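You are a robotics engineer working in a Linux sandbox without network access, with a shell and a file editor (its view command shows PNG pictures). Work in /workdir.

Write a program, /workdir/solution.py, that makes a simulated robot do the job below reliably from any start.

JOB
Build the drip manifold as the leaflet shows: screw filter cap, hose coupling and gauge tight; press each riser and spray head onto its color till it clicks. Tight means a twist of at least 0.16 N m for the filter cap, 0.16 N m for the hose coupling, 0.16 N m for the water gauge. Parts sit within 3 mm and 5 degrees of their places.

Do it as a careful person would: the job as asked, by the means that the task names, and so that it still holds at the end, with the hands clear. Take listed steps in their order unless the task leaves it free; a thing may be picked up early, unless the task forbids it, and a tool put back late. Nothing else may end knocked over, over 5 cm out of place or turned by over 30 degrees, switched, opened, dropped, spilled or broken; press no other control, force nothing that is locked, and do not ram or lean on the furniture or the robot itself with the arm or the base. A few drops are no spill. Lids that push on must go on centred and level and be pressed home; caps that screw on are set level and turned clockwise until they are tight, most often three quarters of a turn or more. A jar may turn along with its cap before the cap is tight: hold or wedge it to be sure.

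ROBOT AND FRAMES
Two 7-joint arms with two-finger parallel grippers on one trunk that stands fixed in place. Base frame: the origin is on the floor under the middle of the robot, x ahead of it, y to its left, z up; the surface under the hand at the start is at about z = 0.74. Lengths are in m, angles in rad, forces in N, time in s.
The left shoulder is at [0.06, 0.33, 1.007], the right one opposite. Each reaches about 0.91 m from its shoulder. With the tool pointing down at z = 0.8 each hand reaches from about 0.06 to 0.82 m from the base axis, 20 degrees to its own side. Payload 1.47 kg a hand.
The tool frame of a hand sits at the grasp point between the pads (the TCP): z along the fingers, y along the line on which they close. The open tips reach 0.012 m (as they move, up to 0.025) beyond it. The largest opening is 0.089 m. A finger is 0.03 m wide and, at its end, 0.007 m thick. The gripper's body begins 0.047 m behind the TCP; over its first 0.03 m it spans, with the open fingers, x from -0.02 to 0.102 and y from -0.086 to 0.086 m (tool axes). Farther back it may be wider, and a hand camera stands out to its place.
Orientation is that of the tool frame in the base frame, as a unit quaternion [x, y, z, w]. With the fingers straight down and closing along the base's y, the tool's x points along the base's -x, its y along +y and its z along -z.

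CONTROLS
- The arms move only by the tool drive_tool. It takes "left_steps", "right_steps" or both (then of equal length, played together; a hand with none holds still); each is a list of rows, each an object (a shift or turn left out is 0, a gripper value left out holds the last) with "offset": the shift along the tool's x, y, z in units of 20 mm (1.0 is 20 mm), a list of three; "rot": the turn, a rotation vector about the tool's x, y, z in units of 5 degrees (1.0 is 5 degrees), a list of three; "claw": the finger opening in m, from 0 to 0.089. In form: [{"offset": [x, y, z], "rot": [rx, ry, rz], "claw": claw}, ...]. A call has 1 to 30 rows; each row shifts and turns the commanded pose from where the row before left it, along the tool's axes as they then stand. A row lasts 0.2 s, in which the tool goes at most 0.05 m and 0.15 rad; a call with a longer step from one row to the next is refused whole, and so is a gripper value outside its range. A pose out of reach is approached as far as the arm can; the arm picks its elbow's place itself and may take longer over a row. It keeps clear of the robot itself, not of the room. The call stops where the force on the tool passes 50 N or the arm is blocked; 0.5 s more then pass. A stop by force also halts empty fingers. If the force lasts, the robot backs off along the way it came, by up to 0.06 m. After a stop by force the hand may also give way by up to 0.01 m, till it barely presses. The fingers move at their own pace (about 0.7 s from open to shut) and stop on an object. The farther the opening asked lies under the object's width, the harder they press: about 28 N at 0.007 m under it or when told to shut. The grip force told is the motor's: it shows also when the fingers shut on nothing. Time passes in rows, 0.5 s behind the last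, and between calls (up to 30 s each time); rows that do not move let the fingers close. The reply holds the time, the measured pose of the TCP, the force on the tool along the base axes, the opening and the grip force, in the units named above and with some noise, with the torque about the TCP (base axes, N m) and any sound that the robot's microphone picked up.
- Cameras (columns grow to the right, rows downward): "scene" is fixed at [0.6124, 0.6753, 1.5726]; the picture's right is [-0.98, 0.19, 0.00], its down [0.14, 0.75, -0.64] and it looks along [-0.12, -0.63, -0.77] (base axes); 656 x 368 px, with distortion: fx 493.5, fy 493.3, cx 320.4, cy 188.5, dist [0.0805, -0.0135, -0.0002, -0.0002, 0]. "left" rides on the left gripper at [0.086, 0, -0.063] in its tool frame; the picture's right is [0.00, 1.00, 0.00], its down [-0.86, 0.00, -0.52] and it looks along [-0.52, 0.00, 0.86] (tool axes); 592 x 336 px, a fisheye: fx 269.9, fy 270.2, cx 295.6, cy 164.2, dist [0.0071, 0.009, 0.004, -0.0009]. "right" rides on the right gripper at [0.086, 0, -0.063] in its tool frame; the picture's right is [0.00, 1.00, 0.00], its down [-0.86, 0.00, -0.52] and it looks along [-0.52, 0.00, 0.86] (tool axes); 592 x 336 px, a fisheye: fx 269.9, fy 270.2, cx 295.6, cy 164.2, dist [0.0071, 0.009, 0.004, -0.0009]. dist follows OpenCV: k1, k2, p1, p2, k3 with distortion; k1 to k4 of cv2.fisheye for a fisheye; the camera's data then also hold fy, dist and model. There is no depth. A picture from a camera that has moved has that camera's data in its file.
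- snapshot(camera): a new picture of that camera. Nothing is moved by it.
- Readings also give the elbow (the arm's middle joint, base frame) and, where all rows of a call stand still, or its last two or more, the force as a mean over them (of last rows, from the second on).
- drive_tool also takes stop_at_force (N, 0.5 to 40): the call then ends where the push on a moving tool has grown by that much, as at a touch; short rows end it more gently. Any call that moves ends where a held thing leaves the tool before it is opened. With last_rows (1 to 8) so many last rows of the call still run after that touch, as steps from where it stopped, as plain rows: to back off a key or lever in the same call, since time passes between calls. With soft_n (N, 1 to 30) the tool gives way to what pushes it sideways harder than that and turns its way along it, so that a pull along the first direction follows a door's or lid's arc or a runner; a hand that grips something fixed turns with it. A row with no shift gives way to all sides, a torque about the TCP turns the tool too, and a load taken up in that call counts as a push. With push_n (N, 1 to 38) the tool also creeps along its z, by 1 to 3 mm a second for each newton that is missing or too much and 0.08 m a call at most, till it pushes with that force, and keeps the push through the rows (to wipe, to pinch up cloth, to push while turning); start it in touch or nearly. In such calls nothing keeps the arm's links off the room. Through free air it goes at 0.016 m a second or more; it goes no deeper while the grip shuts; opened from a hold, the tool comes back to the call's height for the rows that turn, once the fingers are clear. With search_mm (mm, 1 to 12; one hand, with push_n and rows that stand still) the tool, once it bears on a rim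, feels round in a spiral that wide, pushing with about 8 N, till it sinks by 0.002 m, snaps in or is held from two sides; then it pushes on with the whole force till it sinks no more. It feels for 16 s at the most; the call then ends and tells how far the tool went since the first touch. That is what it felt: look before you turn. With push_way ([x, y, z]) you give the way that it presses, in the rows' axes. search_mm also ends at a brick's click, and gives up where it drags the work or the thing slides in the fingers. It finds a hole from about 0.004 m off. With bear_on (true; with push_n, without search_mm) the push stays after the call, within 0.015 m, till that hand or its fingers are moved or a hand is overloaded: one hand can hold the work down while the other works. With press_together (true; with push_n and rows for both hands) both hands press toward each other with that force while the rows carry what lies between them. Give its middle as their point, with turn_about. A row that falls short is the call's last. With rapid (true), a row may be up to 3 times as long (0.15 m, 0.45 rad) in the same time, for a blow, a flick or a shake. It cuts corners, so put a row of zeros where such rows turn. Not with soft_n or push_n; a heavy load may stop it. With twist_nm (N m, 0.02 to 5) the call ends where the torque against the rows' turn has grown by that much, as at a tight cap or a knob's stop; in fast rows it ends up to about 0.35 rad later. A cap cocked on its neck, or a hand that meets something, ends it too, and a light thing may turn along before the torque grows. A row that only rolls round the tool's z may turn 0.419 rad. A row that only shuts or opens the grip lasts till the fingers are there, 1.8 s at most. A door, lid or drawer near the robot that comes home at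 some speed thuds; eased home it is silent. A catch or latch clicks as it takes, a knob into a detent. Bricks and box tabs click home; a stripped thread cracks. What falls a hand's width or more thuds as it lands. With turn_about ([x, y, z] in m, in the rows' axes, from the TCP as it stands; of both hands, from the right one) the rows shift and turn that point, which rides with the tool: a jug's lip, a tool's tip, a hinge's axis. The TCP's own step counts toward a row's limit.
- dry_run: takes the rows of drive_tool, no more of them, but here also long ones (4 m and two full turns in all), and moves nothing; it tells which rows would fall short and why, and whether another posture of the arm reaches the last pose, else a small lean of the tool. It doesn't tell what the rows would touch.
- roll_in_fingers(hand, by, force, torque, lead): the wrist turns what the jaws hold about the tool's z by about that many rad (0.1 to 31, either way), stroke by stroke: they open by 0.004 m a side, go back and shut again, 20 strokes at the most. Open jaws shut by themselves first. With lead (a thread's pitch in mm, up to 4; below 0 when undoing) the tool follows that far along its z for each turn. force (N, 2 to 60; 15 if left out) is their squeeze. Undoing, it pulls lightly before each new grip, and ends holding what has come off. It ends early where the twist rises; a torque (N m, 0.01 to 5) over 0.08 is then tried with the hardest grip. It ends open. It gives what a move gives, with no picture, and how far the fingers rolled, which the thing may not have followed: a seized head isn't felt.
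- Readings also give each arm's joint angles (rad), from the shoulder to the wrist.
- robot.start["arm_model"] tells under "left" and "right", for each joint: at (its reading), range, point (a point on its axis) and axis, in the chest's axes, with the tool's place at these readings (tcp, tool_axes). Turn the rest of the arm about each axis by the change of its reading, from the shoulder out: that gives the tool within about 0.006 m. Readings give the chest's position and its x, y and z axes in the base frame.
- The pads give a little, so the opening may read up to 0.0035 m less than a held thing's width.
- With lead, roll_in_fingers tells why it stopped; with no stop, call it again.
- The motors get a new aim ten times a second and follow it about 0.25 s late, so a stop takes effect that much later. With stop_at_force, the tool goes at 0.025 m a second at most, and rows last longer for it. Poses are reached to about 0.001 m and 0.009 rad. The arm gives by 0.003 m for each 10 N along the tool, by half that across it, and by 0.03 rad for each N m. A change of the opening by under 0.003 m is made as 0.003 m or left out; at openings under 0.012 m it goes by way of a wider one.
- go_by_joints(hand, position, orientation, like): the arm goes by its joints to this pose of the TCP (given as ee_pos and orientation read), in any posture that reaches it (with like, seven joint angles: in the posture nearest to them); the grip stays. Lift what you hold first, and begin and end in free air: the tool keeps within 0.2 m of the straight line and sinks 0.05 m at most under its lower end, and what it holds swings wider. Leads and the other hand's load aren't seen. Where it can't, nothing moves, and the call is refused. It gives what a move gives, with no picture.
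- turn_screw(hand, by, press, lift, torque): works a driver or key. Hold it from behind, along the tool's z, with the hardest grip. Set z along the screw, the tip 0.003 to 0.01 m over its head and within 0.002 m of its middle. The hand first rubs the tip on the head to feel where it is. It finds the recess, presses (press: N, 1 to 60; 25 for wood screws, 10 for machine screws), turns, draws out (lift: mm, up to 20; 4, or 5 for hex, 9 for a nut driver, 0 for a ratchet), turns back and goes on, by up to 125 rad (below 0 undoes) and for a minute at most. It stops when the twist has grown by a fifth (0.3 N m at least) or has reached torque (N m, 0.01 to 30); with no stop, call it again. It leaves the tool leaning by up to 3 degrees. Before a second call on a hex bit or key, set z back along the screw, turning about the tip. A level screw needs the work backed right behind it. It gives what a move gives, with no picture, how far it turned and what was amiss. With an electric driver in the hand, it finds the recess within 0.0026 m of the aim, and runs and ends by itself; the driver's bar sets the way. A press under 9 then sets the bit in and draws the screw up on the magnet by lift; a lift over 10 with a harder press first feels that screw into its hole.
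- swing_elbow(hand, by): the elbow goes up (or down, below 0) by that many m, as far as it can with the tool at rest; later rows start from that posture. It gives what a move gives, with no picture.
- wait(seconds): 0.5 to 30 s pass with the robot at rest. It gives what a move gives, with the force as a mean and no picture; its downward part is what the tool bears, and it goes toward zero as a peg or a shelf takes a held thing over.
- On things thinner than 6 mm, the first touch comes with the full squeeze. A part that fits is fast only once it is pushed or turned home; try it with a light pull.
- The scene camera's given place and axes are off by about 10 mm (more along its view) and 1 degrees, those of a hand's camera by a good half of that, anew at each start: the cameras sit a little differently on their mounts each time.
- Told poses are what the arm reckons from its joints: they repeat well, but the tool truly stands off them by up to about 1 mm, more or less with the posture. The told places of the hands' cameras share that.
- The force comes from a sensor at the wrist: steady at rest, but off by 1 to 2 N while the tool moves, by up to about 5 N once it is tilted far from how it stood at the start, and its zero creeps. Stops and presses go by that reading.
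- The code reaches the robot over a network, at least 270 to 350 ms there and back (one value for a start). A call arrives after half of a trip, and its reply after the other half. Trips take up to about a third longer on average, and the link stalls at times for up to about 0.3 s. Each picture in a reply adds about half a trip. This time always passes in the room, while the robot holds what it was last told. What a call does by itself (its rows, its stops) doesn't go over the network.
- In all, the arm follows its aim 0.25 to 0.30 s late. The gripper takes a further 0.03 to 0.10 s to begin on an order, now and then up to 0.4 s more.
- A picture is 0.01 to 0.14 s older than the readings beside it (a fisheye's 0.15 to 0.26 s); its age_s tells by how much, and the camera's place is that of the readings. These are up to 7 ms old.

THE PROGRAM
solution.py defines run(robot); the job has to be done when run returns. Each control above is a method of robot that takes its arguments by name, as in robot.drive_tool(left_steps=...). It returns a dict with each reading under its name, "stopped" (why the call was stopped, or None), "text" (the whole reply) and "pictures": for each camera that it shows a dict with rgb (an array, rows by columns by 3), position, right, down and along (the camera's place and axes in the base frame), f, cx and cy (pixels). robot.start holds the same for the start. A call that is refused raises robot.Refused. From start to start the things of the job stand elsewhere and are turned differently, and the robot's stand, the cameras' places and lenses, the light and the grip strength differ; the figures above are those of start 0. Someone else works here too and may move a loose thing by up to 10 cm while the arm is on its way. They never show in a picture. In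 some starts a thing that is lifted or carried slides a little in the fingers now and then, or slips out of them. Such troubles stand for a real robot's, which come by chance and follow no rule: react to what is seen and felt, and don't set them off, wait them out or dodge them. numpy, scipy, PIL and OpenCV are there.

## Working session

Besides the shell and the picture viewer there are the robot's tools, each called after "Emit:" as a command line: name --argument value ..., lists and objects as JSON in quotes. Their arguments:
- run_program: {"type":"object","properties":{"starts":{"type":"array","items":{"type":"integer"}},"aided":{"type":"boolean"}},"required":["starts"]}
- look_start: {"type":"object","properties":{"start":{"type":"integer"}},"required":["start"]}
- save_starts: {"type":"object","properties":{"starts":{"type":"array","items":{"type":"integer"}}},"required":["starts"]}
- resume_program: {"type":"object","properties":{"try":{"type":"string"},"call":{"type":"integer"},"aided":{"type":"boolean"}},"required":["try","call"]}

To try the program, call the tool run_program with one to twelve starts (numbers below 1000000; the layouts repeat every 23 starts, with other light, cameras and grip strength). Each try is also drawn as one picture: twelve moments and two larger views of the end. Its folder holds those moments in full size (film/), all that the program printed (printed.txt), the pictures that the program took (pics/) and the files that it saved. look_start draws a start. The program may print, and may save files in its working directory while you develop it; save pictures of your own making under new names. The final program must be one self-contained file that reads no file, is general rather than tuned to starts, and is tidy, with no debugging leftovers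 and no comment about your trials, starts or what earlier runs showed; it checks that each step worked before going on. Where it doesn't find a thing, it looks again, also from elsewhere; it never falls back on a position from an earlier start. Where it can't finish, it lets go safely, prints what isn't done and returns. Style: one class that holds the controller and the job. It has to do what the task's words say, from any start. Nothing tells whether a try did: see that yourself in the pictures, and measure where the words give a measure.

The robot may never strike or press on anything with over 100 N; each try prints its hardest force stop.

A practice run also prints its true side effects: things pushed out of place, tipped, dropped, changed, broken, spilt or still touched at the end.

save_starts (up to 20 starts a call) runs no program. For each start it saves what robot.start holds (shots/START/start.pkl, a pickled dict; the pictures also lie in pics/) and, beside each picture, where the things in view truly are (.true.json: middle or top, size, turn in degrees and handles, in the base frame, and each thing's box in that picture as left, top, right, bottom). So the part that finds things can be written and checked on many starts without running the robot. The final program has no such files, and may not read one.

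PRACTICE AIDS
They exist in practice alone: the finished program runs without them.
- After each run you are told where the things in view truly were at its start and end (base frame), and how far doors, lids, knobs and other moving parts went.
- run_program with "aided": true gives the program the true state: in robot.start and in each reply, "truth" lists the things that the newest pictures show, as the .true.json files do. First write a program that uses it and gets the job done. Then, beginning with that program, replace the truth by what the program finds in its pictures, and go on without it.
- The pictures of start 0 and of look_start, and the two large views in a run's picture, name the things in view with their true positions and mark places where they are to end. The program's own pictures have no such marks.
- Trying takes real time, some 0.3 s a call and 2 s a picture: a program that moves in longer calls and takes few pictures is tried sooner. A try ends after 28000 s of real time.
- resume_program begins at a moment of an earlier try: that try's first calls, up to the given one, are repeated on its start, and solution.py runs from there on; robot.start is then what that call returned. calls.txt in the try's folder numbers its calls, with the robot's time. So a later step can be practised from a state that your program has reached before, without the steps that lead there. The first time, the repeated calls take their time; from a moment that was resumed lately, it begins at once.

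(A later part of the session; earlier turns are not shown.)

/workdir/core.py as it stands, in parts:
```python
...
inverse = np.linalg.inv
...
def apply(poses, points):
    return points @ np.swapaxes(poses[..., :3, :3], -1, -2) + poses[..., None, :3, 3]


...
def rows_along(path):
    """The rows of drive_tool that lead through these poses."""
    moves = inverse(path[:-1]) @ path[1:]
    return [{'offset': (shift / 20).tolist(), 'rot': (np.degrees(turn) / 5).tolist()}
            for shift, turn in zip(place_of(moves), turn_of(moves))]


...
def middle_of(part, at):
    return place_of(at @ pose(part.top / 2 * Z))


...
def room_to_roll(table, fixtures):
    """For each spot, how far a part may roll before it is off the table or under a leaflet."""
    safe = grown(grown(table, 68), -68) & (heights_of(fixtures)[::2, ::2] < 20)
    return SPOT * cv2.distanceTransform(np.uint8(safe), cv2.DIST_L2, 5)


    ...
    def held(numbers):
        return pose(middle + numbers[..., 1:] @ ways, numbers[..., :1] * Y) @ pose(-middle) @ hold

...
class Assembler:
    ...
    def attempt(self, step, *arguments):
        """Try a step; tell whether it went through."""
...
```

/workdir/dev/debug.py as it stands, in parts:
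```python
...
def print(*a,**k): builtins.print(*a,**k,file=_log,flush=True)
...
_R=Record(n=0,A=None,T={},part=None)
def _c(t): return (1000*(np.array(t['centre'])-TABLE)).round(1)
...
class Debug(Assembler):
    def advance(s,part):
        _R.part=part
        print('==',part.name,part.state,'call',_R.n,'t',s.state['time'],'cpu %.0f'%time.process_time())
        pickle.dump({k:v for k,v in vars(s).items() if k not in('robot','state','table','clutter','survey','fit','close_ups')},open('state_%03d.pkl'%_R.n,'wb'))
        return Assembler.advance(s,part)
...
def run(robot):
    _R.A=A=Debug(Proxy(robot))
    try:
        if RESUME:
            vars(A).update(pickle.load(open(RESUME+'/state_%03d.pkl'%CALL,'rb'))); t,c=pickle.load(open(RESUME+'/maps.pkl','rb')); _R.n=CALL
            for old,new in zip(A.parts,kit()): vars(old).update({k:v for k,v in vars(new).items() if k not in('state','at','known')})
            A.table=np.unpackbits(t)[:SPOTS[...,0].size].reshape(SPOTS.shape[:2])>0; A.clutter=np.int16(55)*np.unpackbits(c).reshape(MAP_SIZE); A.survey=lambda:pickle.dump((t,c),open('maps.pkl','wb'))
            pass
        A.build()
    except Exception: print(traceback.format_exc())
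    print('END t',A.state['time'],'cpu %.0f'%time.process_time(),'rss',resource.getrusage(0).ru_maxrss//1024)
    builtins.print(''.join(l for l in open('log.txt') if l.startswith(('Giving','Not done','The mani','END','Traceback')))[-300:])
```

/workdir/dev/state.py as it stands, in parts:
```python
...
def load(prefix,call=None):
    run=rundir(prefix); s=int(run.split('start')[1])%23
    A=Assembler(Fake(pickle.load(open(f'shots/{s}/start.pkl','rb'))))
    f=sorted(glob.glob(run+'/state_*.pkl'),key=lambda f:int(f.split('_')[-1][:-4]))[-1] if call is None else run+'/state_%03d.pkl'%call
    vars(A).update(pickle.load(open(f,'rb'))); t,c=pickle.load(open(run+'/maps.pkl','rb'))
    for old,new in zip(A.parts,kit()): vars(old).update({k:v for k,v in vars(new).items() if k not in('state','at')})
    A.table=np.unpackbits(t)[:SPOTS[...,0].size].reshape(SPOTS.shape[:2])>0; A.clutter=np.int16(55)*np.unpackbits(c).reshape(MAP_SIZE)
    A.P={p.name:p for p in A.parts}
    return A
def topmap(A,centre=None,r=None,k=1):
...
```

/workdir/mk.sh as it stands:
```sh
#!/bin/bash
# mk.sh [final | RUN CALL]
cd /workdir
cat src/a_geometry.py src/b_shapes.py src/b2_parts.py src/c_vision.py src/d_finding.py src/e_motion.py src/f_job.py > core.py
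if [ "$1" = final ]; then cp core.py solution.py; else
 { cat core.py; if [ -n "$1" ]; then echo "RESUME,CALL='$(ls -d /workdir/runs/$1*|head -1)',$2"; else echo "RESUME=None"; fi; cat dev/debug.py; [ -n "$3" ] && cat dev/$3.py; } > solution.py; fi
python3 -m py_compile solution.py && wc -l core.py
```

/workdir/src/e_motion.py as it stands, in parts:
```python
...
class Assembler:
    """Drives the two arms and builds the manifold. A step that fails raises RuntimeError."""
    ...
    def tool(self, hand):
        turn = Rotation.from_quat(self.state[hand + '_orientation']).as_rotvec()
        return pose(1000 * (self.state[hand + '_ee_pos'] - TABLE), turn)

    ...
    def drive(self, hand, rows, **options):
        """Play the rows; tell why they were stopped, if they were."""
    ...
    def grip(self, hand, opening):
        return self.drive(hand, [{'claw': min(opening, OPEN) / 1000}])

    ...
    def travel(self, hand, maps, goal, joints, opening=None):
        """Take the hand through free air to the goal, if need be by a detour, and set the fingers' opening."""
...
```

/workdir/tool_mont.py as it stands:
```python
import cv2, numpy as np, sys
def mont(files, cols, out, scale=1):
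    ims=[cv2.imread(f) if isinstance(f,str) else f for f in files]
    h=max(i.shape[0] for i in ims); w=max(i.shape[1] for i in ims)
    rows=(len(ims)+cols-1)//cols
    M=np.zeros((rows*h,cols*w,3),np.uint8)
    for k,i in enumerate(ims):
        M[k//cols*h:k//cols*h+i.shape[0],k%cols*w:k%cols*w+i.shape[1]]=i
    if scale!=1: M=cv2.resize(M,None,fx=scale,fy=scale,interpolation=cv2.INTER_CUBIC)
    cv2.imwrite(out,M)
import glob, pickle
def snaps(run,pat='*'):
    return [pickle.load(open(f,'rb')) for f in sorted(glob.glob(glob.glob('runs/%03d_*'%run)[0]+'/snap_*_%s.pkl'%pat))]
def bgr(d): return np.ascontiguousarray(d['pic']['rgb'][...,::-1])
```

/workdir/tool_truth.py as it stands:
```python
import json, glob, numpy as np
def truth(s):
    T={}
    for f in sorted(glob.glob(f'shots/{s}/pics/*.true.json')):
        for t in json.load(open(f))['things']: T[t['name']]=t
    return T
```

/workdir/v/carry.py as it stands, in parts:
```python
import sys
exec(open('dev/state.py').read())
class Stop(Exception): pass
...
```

Emit:
resume_program --try "063_start268" --call 391

```text
start 268: the program ran to its end; ended at 855 s after 5 calls; force stops 0; side effects: none; picture: runs/065_start268/film.png
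truly, at the start (base frame, m): drip manifold middle [0.57, 0.144, 0.78], turned -95.0 degrees; filter screen middle [0.496, 0.502, 0.763], turned -116.0 degrees; filter cap middle [0.435, 0.055, 0.754], turned -177.0 degrees; hose coupling middle [0.401, 0.359, 0.753], turned -67.0 degrees; water gauge middle [0.414, 0.47, 0.759], turned 71.0 degrees; red riser middle [0.434, -0.067, 0.748], turned -107.0 degrees; red spray head middle [0.518, -0.208, 0.748], turned -36.0 degrees; yellow riser middle [0.575, -0.154, 0.787], turned -91.0 degrees; yellow spray head middle [0.597, 0.374, 0.748], turned 2.0 degrees; green riser middle [0.413, -0.151, 0.795], turned -91.0 degrees; green spray head middle [0.495, -0.066, 0.748], turned 156.0 degrees; blue riser middle [0.521, -0.153, 0.802], turned -91.0 degrees; blue spray head middle [0.454, 0.32, 0.748], turned 73.0 degrees; riser block middle [0.494, -0.152, 0.749], turned -91.0 degrees; gauge block middle [0.455, 0.22, 0.748], turned -90.0 degrees; motor capacitor middle [0.595, 0.56, 0.766], turned -90.0 degrees
truly, at the end (base frame, m): drip manifold middle [0.57, 0.144, 0.78], turned -96.0 degrees; filter screen middle [0.579, 0.229, 0.809], turned -154.0 degrees; filter cap middle [0.578, 0.229, 0.824], turned -144.0 degrees; hose coupling middle [0.585, 0.294, 0.822], turned 80.0 degrees; water gauge middle [0.572, 0.159, 0.813], turned 27.0 degrees; red riser middle [0.566, 0.104, 0.823], turned 148.0 degrees; red spray head middle [0.518, -0.208, 0.748], turned -36.0 degrees; yellow riser middle [0.641, -0.072, 0.748], turned 169.0 degrees; yellow spray head middle [0.597, 0.374, 0.748], turned 2.0 degrees; green riser middle [0.413, -0.151, 0.795], turned -91.0 degrees; green spray head middle [0.495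, -0.066, 0.748], turned 156.0 degrees; blue riser middle [0.521, -0.153, 0.803], turned -91.0 degrees; blue spray head middle [0.454, 0.32, 0.748], turned 73.0 degrees; riser block middle [0.494, -0.152, 0.749], turned -91.0 degrees; manifold leaflet middle [0.749, 0.115, 0.873], turned -90.0 degrees; gauge block middle [0.455, 0.22, 0.748], turned -90.0 degrees
850.1 [0.6126, -0.0622, 0.7736] 0.0888 0.0 [0.0, -0.7, -0.5] None
852.4 [0.6126, -0.0621, 0.7738] 0.0 22.1 [0.6, -0.5, -0.2] None
854.3 [0.609, -0.0617, 0.7943] 0.0 22.8 [0.1, -0.3, -0.3] None
```

```bash
cd /workdir && cat > dev/fall2.py <<'E'

DROPPED=set(); _go=Debug.go_along; _carry=Debug.carry; _fit=Debug.fit; _R.stage=None; _R.out=open('falls.txt','w'); _R.last=None
def _c2(s,maps,goal,joints):
    _R.rng=np.random.default_rng(int(1000*s.state['time'])); _R.stage=None if s.held.part.name in DROPPED else int(_R.rng.random()<0.7); _R.leg=0
    try: _carry(s,maps,goal,joints)
    finally: _R.stage=None
def _t(s,*a,**k):
    _R.leg=1; return Assembler.travel(s,*a,**k)
def _g(s,hand,path):
    if s.held and _R.stage is not None and _R.leg>=_R.stage and len(path)>3:
        k=_R.rng.integers(2,len(path)); held=s.held; part=held.part
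        if not _go(s,hand,path[:k]): return False
        DROPPED.add(part.name); s.held=None
        _R.last=dict(name=part.name,leg=_R.leg,at=apply(inverse(s.manifold),middle_of(part,s.tool(hand)@held.hold)[None])[0].round().tolist(),call=_R.n)
        rows=rows_along(path[k-1:k+1]); rows[0]['claw']=(held.width+7)/1000; s.drive(hand,rows+[{}]*3); s.grip(hand,0); _R.T.pop(part.name,None); _R.first=None
        part.state,part.at,s.fumbled='lost',s.tool(hand),hand
        raise RuntimeError('DROP '+part.name)
    return _go(s,hand,path)
_adv=Debug.advance
def _a(s,part):
    try: return _adv(s,part)
    finally:
        t=_R.T.get(part.name)
        if _R.last and t and 'end' not in _R.last and part.state!='lost': _R.last['end']=apply(inverse(s.manifold),_c(t)[None])[0].round().tolist()+[t['tilt']]
def _f(s,part):
    if 'head' in part.name and [p for p in s.parts if p.name==part.name.split()[0]+' riser'][0].state!='done': return True
    steps=s.setbacks=lost=0; _R.last=None
    while part.state!='done' and steps+3*s.setbacks<80 and lost<3:
        steps+=1; was=part.state; s.setbacks+=not s.attempt(s.advance,part); lost+=was==part.state=='lost'
    if _R.last: builtins.print(repr(dict(_R.last,done=part.state=='done',setbacks=s.setbacks)),file=_R.out,flush=True)
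    if part.state!='done':
        print('Giving up',part.name)
        for step in (s.put_down,s.let_go):
            if s.held: s.attempt(step)
    return True
Debug.go_along=_g; Debug.carry=_c2; Debug.fit=_f; Debug.travel=_t; Debug.advance=_a
E
./py - <<'E'
s=open('dev/debug.py').read()
s=s.replace("not in('robot','state','table','clutter',","not in('robot','state','table','room','clutter',").replace("; A.survey=lambda:","; A.room=room_to_roll(A.table,A.fixtures); A.survey=lambda:")
open('dev/debug.py','w').write(s)
s=open('dev/state.py').read()
s=s.replace("    A.P={p.name:p for p in A.parts}\n    return A","    A.P={p.name:p for p in A.parts}; A.room=room_to_roll(A.table,A.fixtures)\n    return A")
open('dev/state.py','w').write(s)
E
./mk.sh "" "" fall2
```

```text
1975 core.py
```

Emit:
run_program --starts '[0,1,2,5,9,13,15,16]' --aided true

```text
start 0: the program ran to its end; ended at 2106 s after 1119 calls; force stops 1, the hardest at 50 N; side effects: wj dr coupling on the floor; wj dr riser blue on the floor; picture: runs/066_start0/film.png
truly, at the start (base frame, m): drip manifold middle [0.683, -0.013, 0.78], turned -135.0 degrees; filter screen middle [0.607, 0.037, 0.763], turned 178.0 degrees; filter cap middle [0.767, 0.223, 0.754], turned -107.0 degrees; hose coupling middle [0.682, 0.242, 0.753], turned 143.0 degrees; water gauge middle [0.503, 0.082, 0.759], turned 14.0 degrees; red riser middle [0.509, -0.045, 0.748], turned -133.0 degrees; red spray head middle [0.367, -0.039, 0.748], turned 33.0 degrees; yellow riser middle [0.498, -0.231, 0.787], turned -141.0 degrees; yellow spray head middle [0.591, 0.138, 0.748], turned -113.0 degrees; green riser middle [0.396, -0.105, 0.795], turned -141.0 degrees; green spray head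 middle [0.327, -0.08, 0.748], turned 26.0 degrees; blue riser middle [0.464, -0.189, 0.802], turned -141.0 degrees; blue spray head middle [0.543, -0.319, 0.748], turned -50.0 degrees; riser block middle [0.447, -0.168, 0.749], turned -141.0 degrees; gauge block middle [0.654, 0.152, 0.748], turned -135.0 degrees; manifold leaflet middle [0.787, -0.13, 0.873], turned -135.0 degrees
truly, at the end (base frame, m): drip manifold middle [0.68, -0.013, 0.78], turned -136.0 degrees; filter cap middle [0.741, 0.046, 0.824], turned 70.0 degrees; water gauge middle [0.691, -0.002, 0.813], turned 39.0 degrees; red riser middle [0.651, -0.04, 0.823], turned -23.0 degrees; red spray head middle [0.367, -0.039, 0.748], turned 33.0 degrees; yellow riser middle [0.663, -0.106, 0.748], turned 136.0 degrees; yellow spray head middle [0.591, 0.138, 0.748], turned -113.0 degrees; green riser middle [0.598, -0.092, 0.838], turned 39.0 degrees; green spray head middle [0.598, -0.092, 0.888], turned 75.0 degrees; blue riser middle [0.213, -0.371, 0.008], turned 98.0 degrees; blue spray head middle [0.543, -0.319, 0.748], turned -50.0 degrees
Giving up hose coupling
Giving up yellow riser
Giving up blue riser
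Giving up red spray head
Not done: hose coupling, yellow riser, blue riser, red spray head, yellow spray head, blue spray head.
END t 2105.6 cpu 280 rss 148

start 1: the program ran to its end; ended at 2013 s after 1008 calls; force stops 0; side effects: none; picture: runs/066_start1/film.png
truly, at the start (base frame, m): drip manifold middle [0.682, -0.085, 0.78], turned -90.0 degrees; filter screen middle [0.571, 0.181, 0.763], turned 80.0 degrees; filter cap middle [0.807, 0.222, 0.754], turned 157.0 degrees; hose coupling middle [0.555, -0.079, 0.753], turned 108.0 degrees; water gauge middle [0.502, 0.085, 0.759], turned -152.0 degrees; red riser middle [0.816, -0.35, 0.748], turned -97.0 degrees; red spray head middle [0.603, -0.128, 0.748], turned 94.0 degrees; yellow riser middle [0.653, -0.332, 0.787], turned -93.0 degrees; yellow spray head middle [0.666, 0.185, 0.748], turned 120.0 degrees; green riser middle [0.491, -0.324, 0.795], turned -93.0 degrees; green spray head middle [0.605, -0.204, 0.748], turned 5.0 degrees; blue riser middle [0.599, -0.329, 0.802], turned -93.0 degrees; blue spray head middle [0.626, 0.214, 0.748], turned -108.0 degrees; riser block middle [0.572, -0.328, 0.749], turned -93.0 degrees; gauge block middle [0.555, 0.02, 0.748], turned -90.0 degrees
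truly, at the end (base frame, m): drip manifold middle [0.684, -0.086, 0.78], turned -90.0 degrees; filter cap middle [0.685, -0.001, 0.824], turned 111.0 degrees; hose coupling middle [0.685, 0.064, 0.822], turned -82.0 degrees; water gauge middle [0.684, -0.071, 0.813], turned -148.0 degrees; red riser middle [0.816, -0.35, 0.748], turned -97.0 degrees; red spray head middle [0.607, -0.126, 0.748], turned 4.0 degrees; yellow riser middle [0.684, -0.163, 0.831], turned 103.0 degrees; yellow spray head middle [0.684, -0.163, 0.873], turned -5.0 degrees; green riser middle [0.684, -0.2, 0.838], turned -172.0 degrees; green spray head middle [0.684, -0.2, 0.888], turned 7.0 degrees; blue riser middle [0.684, -0.237, 0.846], turned -134.0 degrees; blue spray head middle [0.684, -0.237, 0.903], turned -169.0 degrees; end cap middle [0.52, 0.45, 0.747], turned -90.0 degrees; thumb nut middle [0.54, 0.363, 0.747], turned -90.0 degrees; shaft bridge middle [0.525, 0.645, 0.745], turned -90.0 degrees; chain sprocket middle [0.598, 0.465, 0.749], turned -90.0 degrees
Giving up red riser
Not done: red riser, red spray head.
END t 2012.6 cpu 251 rss 147

start 2: the program ran to its end; ended at 3456 s after 1643 calls; force stops 0; side effects: wj dr head green on the floor; wj dr head blue on the floor; wj dr head yellow is still touched; picture: runs/066_start2/film.png
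truly, at the start (base frame, m): drip manifold middle [0.57, 0.119, 0.78], turned -95.0 degrees; filter screen middle [0.601, 0.495, 0.763], turned -84.0 degrees; filter cap middle [0.687, 0.388, 0.754], turned 37.0 degrees; hose coupling middle [0.451, 0.292, 0.753], turned 112.0 degrees; water gauge middle [0.478, 0.381, 0.759], turned 178.0 degrees; red riser middle [0.444, 0.109, 0.748], turned -115.0 degrees; red spray head middle [0.48, 0.026, 0.748], turned -53.0 degrees; yellow riser middle [0.59, -0.117, 0.787], turned -91.0 degrees; yellow spray head middle [0.432, 0.035, 0.748], turned 160.0 degrees; green riser middle [0.428, -0.115, 0.795], turned -91.0 degrees; green spray head middle [0.386, -0.173, 0.748], turned 55.0 degrees; blue riser middle [0.536, -0.116, 0.802], turned -91.0 degrees; blue spray head middle [0.387, 0.191, 0.748], turned 26.0 degrees; riser block middle [0.509, -0.116, 0.749], turned -91.0 degrees; gauge block middle [0.455, 0.22, 0.748], turned -90.0 degrees
truly, at the end (base frame, m): drip manifold middle [0.573, 0.11, 0.78], turned -95.0 degrees; filter cap middle [0.58, 0.195, 0.824], turned -41.0 degrees; hose coupling middle [0.585, 0.26, 0.822], turned 35.0 degrees; water gauge middle [0.574, 0.125, 0.813], turned 153.0 degrees; red riser middle [0.569, 0.07, 0.823], turned -33.0 degrees; red spray head middle [0.569, 0.07, 0.858], turned 159.0 degrees; yellow riser middle [0.566, 0.033, 0.831], turned 11.0 degrees; yellow spray head middle [0.07, -0.071, 0.148], turned 16.0 degrees; green spray head middle [0.262, 0.095, 0.011], turned -10.0 degrees; thumb nut middle [0.44, 0.563, 0.747], turned -90.0 degrees; thumb nut middle [0.51, 0.583, 0.747], turned -90.0 degrees; chain sprocket middle [0.498, 0.665, 0.749], turned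 -90.0 degrees; motor capacitor middle [0.595, 0.56, 0.766], turned -90.0 degrees; gauge block middle [0.436, 0.211, 0.748], turned -76.0 degrees
Giving up yellow spray head
Giving up green spray head
Giving up blue spray head
Not done: yellow spray head, green spray head, blue spray head.
END t 3455.5 cpu 606 rss 147

start 5: the program ran to its end; ended at 2188 s after 1053 calls; force stops 0; side effects: wj dr riser red on the floor; picture: runs/066_start5/film.png
truly, at the start (base frame, m): drip manifold middle [0.639, 0.129, 0.78], turned -91.0 degrees; filter screen middle [0.535, 0.14, 0.763], turned 92.0 degrees; filter cap middle [0.479, 0.374, 0.754], turned -48.0 degrees; hose coupling middle [0.478, 0.301, 0.753], turned 69.0 degrees; water gauge middle [0.673, 0.366, 0.759], turned 167.0 degrees; red riser middle [0.751, -0.191, 0.748], turned -106.0 degrees; red spray head middle [0.529, 0.041, 0.748], turned 67.0 degrees; yellow riser middle [0.651, -0.147, 0.787], turned -90.0 degrees; yellow spray head middle [0.527, -0.071, 0.748], turned 26.0 degrees; green riser middle [0.489, -0.147, 0.795], turned -90.0 degrees; green spray head middle [0.463, 0.098, 0.748], turned -8.0 degrees; blue riser middle [0.597, -0.147, 0.802], turned -90.0 degrees; blue spray head middle [0.717, -0.144, 0.748], turned -96.0 degrees; gauge block middle [0.505, 0.22, 0.748], turned -90.0 degrees; riser block middle [0.57, -0.147, 0.749], turned -90.0 degrees; manifold leaflet middle [0.799, 0.115, 0.873], turned -90.0 degrees
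truly, at the end (base frame, m): drip manifold middle [0.637, 0.136, 0.78], turned -91.0 degrees; filter cap middle [0.639, 0.221, 0.824], turned -103.0 degrees; hose coupling middle [0.64, 0.286, 0.822], turned 100.0 degrees; water gauge middle [0.637, 0.151, 0.813], turned -32.0 degrees; red riser middle [0.268, 0.099, 0.008], turned 60.0 degrees; red spray head middle [0.56, 0.09, 0.748], turned -23.0 degrees; yellow riser middle [0.572, 0.027, 0.758], turned 116.0 degrees; yellow spray head middle [0.537, -0.03, 0.751], turned -151.0 degrees; green riser middle [0.634, 0.022, 0.838], turned 91.0 degrees; green spray head middle [0.634, 0.022, 0.888], turned 91.0 degrees; blue riser middle [0.634, -0.015, 0.846], turned 93.0 degrees; blue spray head middle [0.634, -0.015, 0.903], turned -138.0 degrees; thumb nut middle [0.49, 0.563, 0.747], turned -90.0 degrees; thumb nut middle [0.56, 0.583, 0.747], turned -90.0 degrees
Giving up red riser
Giving up yellow riser
Not done: red riser, yellow riser, red spray head, yellow spray head.
END t 2188.3 cpu 369 rss 147

start 9: the program ran to its end; ended at 3106 s after 1392 calls; force stops 0; side effects: wj dr riser red on the floor; wj dr head blue on the floor; picture: runs/066_start9/film.png
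truly, at the start (base frame, m): drip manifold middle [0.702, -0.006, 0.78], turned -92.0 degrees; filter screen middle [0.723, 0.244, 0.763], turned 81.0 degrees; filter cap middle [0.718, 0.35, 0.754], turned -179.0 degrees; hose coupling middle [0.623, 0.324, 0.753], turned -163.0 degrees; water gauge middle [0.592, 0.199, 0.759], turned -19.0 degrees; red riser middle [0.594, -0.157, 0.748], turned -102.0 degrees; red spray head middle [0.595, -0.317, 0.748], turned 70.0 degrees; yellow riser middle [0.737, -0.254, 0.787], turned -95.0 degrees; yellow spray head middle [0.59, 0.05, 0.748], turned -128.0 degrees; green riser middle [0.576, -0.239, 0.795], turned -95.0 degrees; green spray head middle [0.875, -0.268, 0.748], turned 105.0 degrees; blue riser middle [0.683, -0.249, 0.802], turned -95.0 degrees; blue spray head middle [0.536, 0.067, 0.748], turned 27.0 degrees; gauge block middle [0.605, 0.12, 0.748], turned -90.0 degrees; riser block middle [0.656, -0.247, 0.749], turned -95.0 degrees
truly, at the end (base frame, m): drip manifold middle [0.7, -0.007, 0.78], turned -92.0 degrees; filter cap middle [0.703, 0.078, 0.832], turned 164.0 degrees; hose coupling middle [0.705, 0.143, 0.822], turned 81.0 degrees; water gauge middle [0.701, 0.008, 0.813], turned 65.0 degrees; red riser middle [0.31, -0.229, 0.008], turned 64.0 degrees; red spray head middle [0.595, -0.317, 0.748], turned 70.0 degrees; yellow riser middle [0.698, -0.084, 0.831], turned -41.0 degrees; yellow spray head middle [0.698, -0.084, 0.873], turned 88.0 degrees; green riser middle [0.647, -0.194, 0.748], turned 87.0 degrees; green spray head middle [0.875, -0.268, 0.748], turned 105.0 degrees; blue riser middle [0.696, -0.158, 0.846], turned 129.0 degrees; blue spray head middle [0.741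, 0.068, 0.008], turned -118.0 degrees; end cap middle [0.57, 0.55, 0.747], turned -90.0 degrees; thumb nut middle [0.59, 0.463, 0.747], turned -90.0 degrees
Giving up filter cap
Giving up red riser
Giving up green riser
Giving up blue spray head
Not done: filter cap, red riser, green riser, red spray head, green spray head, blue spray head.
END t 3106.0 cpu 540 rss 148

start 13: the program ran to its end; ended at 1892 s after 993 calls; force stops 1, the hardest at 50 N; side effects: none; picture: runs/066_start13/film.png
truly, at the start (base frame, m): drip manifold middle [0.605, 0.001, 0.78], turned -90.0 degrees; filter screen middle [0.764, 0.319, 0.763], turned -133.0 degrees; filter cap middle [0.46, 0.218, 0.754], turned 80.0 degrees; hose coupling middle [0.612, 0.294, 0.753], turned 72.0 degrees; water gauge middle [0.637, 0.386, 0.759], turned 133.0 degrees; red riser middle [0.517, -0.145, 0.748], turned 145.0 degrees; red spray head middle [0.439, 0.036, 0.748], turned -99.0 degrees; yellow riser middle [0.623, -0.26, 0.787], turned -85.0 degrees; yellow spray head middle [0.47, -0.189, 0.748], turned 15.0 degrees; green riser middle [0.462, -0.275, 0.795], turned -85.0 degrees; green spray head middle [0.482, 0.01, 0.748], turned 5.0 degrees; blue riser middle [0.569, -0.265, 0.802], turned -85.0 degrees; blue spray head middle [0.806, -0.278, 0.748], turned -143.0 degrees; gauge block middle [0.505, 0.12, 0.748], turned -90.0 degrees; riser block middle [0.542, -0.268, 0.749], turned -85.0 degrees; manifold leaflet middle [0.794, -0.027, 0.873], turned -90.0 degrees
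truly, at the end (base frame, m): drip manifold middle [0.607, 0.003, 0.78], turned -90.0 degrees; filter cap middle [0.607, 0.088, 0.824], turned -133.0 degrees; hose coupling middle [0.607, 0.153, 0.822], turned -51.0 degrees; water gauge middle [0.607, 0.018, 0.813], turned -17.0 degrees; red riser middle [0.607, -0.037, 0.823], turned 67.0 degrees; red spray head middle [0.607, -0.037, 0.858], turned 109.0 degrees; yellow riser middle [0.607, -0.074, 0.831], turned 154.0 degrees; yellow spray head middle [0.607, -0.074, 0.873], turned -4.0 degrees; green riser middle [0.607, -0.111, 0.838], turned 69.0 degrees; green spray head middle [0.607, -0.111, 0.888], turned -31.0 degrees; blue riser middle [0.607, -0.148, 0.846], turned 153.0 degrees; blue spray head middle [0.607, -0.148, 0.903], turned 151.0 degrees
The manifold is built.
END t 1892.1 cpu 129 rss 148

start 15: the program ran to its end; ended at 2250 s after 1118 calls; force stops 0; side effects: none; picture: runs/066_start15/film.png
truly, at the start (base frame, m): drip manifold middle [0.57, 0.145, 0.78], turned -95.0 degrees; filter screen middle [0.496, 0.502, 0.763], turned -116.0 degrees; filter cap middle [0.435, 0.055, 0.754], turned -177.0 degrees; hose coupling middle [0.401, 0.359, 0.753], turned -67.0 degrees; water gauge middle [0.414, 0.47, 0.759], turned 71.0 degrees; red riser middle [0.434, -0.067, 0.748], turned -107.0 degrees; red spray head middle [0.518, -0.208, 0.748], turned -36.0 degrees; yellow riser middle [0.575, -0.153, 0.787], turned -91.0 degrees; yellow spray head middle [0.597, 0.374, 0.748], turned 2.0 degrees; green riser middle [0.413, -0.151, 0.795], turned -91.0 degrees; green spray head middle [0.495, -0.066, 0.748], turned 156.0 degrees; blue riser middle [0.521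, -0.153, 0.802], turned -91.0 degrees; blue spray head middle [0.454, 0.32, 0.748], turned 74.0 degrees; riser block middle [0.494, -0.152, 0.749], turned -91.0 degrees; gauge block middle [0.455, 0.22, 0.748], turned -90.0 degrees; thumb nut middle [0.44, 0.563, 0.747], turned -90.0 degrees
truly, at the end (base frame, m): drip manifold middle [0.57, 0.145, 0.78], turned -95.0 degrees; filter cap middle [0.578, 0.229, 0.824], turned -128.0 degrees; hose coupling middle [0.401, 0.359, 0.753], turned -67.0 degrees; water gauge middle [0.571, 0.16, 0.813], turned -99.0 degrees; red riser middle [0.566, 0.105, 0.823], turned -117.0 degrees; red spray head middle [0.567, 0.105, 0.858], turned 23.0 degrees; yellow riser middle [0.574, -0.084, 0.748], turned -93.0 degrees; yellow spray head middle [0.597, 0.374, 0.748], turned 2.0 degrees; green riser middle [0.551, 0.046, 0.795], turned -99.0 degrees; green spray head middle [0.493, -0.079, 0.748], turned -105.0 degrees; blue riser middle [0.557, -0.006, 0.846], turned -125.0 degrees; blue spray head middle [0.557, -0.006, 0.903], turned 85.0 degrees; thumb nut middle [0.44, 0.563, 0.747], turned -90.0 degrees; end cap middle [0.42, 0.65, 0.747], turned -90.0 degrees; thumb nut middle [0.51, 0.583, 0.747], turned -90.0 degrees; chain sprocket middle [0.498, 0.665, 0.749], turned -90.0 degrees
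Giving up hose coupling
Giving up yellow riser
Giving up green riser
Not done: hose coupling, yellow riser, green riser, yellow spray head, green spray head.
END t 2249.9 cpu 356 rss 148

start 16: the program ran to its end; ended at 2771 s after 1248 calls; force stops 0; side effects: wj dr gauge on the floor; wj dr head red on the floor; wj dr riser yellow on the floor; picture: runs/066_start16/film.png
truly, at the start (base frame, m): drip manifold middle [0.705, 0.112, 0.78], turned -86.0 degrees; filter screen middle [0.785, 0.39, 0.763], turned 135.0 degrees; filter cap middle [0.619, 0.356, 0.754], turned 130.0 degrees; hose coupling middle [0.544, -0.018, 0.753], turned 171.0 degrees; water gauge middle [0.587, 0.276, 0.759], turned -38.0 degrees; red riser middle [0.591, -0.161, 0.748], turned -63.0 degrees; red spray head middle [0.595, 0.08, 0.748], turned -72.0 degrees; yellow riser middle [0.829, -0.144, 0.787], turned -90.0 degrees; yellow spray head middle [0.602, 0.01, 0.748], turned -166.0 degrees; green riser middle [0.667, -0.143, 0.795], turned -90.0 degrees; green spray head middle [0.567, 0.177, 0.748], turned 3.0 degrees; blue riser middle [0.775, -0.144, 0.802], turned -90.0 degrees; blue spray head middle [0.591, 0.138, 0.748], turned 68.0 degrees; gauge block middle [0.592, 0.238, 0.748], turned -103.0 degrees; riser block middle [0.748, -0.144, 0.749], turned -90.0 degrees
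truly, at the end (base frame, m): drip manifold middle [0.711, 0.108, 0.78], turned -86.0 degrees; filter cap middle [0.705, 0.192, 0.832], turned 114.0 degrees; hose coupling middle [0.701, 0.257, 0.822], turned -1.0 degrees; red riser middle [0.714, 0.068, 0.823], turned 44.0 degrees; yellow spray head middle [0.551, -0.027, 0.748], turned -90.0 degrees; green riser middle [0.719, -0.006, 0.838], turned -62.0 degrees; green spray head middle [0.719, -0.006, 0.888], turned -102.0 degrees; blue riser middle [0.722, -0.043, 0.846], turned -92.0 degrees; blue spray head middle [0.722, -0.043, 0.903], turned 170.0 degrees; thumb nut middle [0.59, 0.563, 0.747], turned -90.0 degrees
Giving up filter cap
Giving up water gauge
Giving up yellow riser
Giving up red spray head
Not done: filter cap, water gauge, yellow riser, red spray head, yellow spray head.
END t 2771.2 cpu 624 rss 147
```

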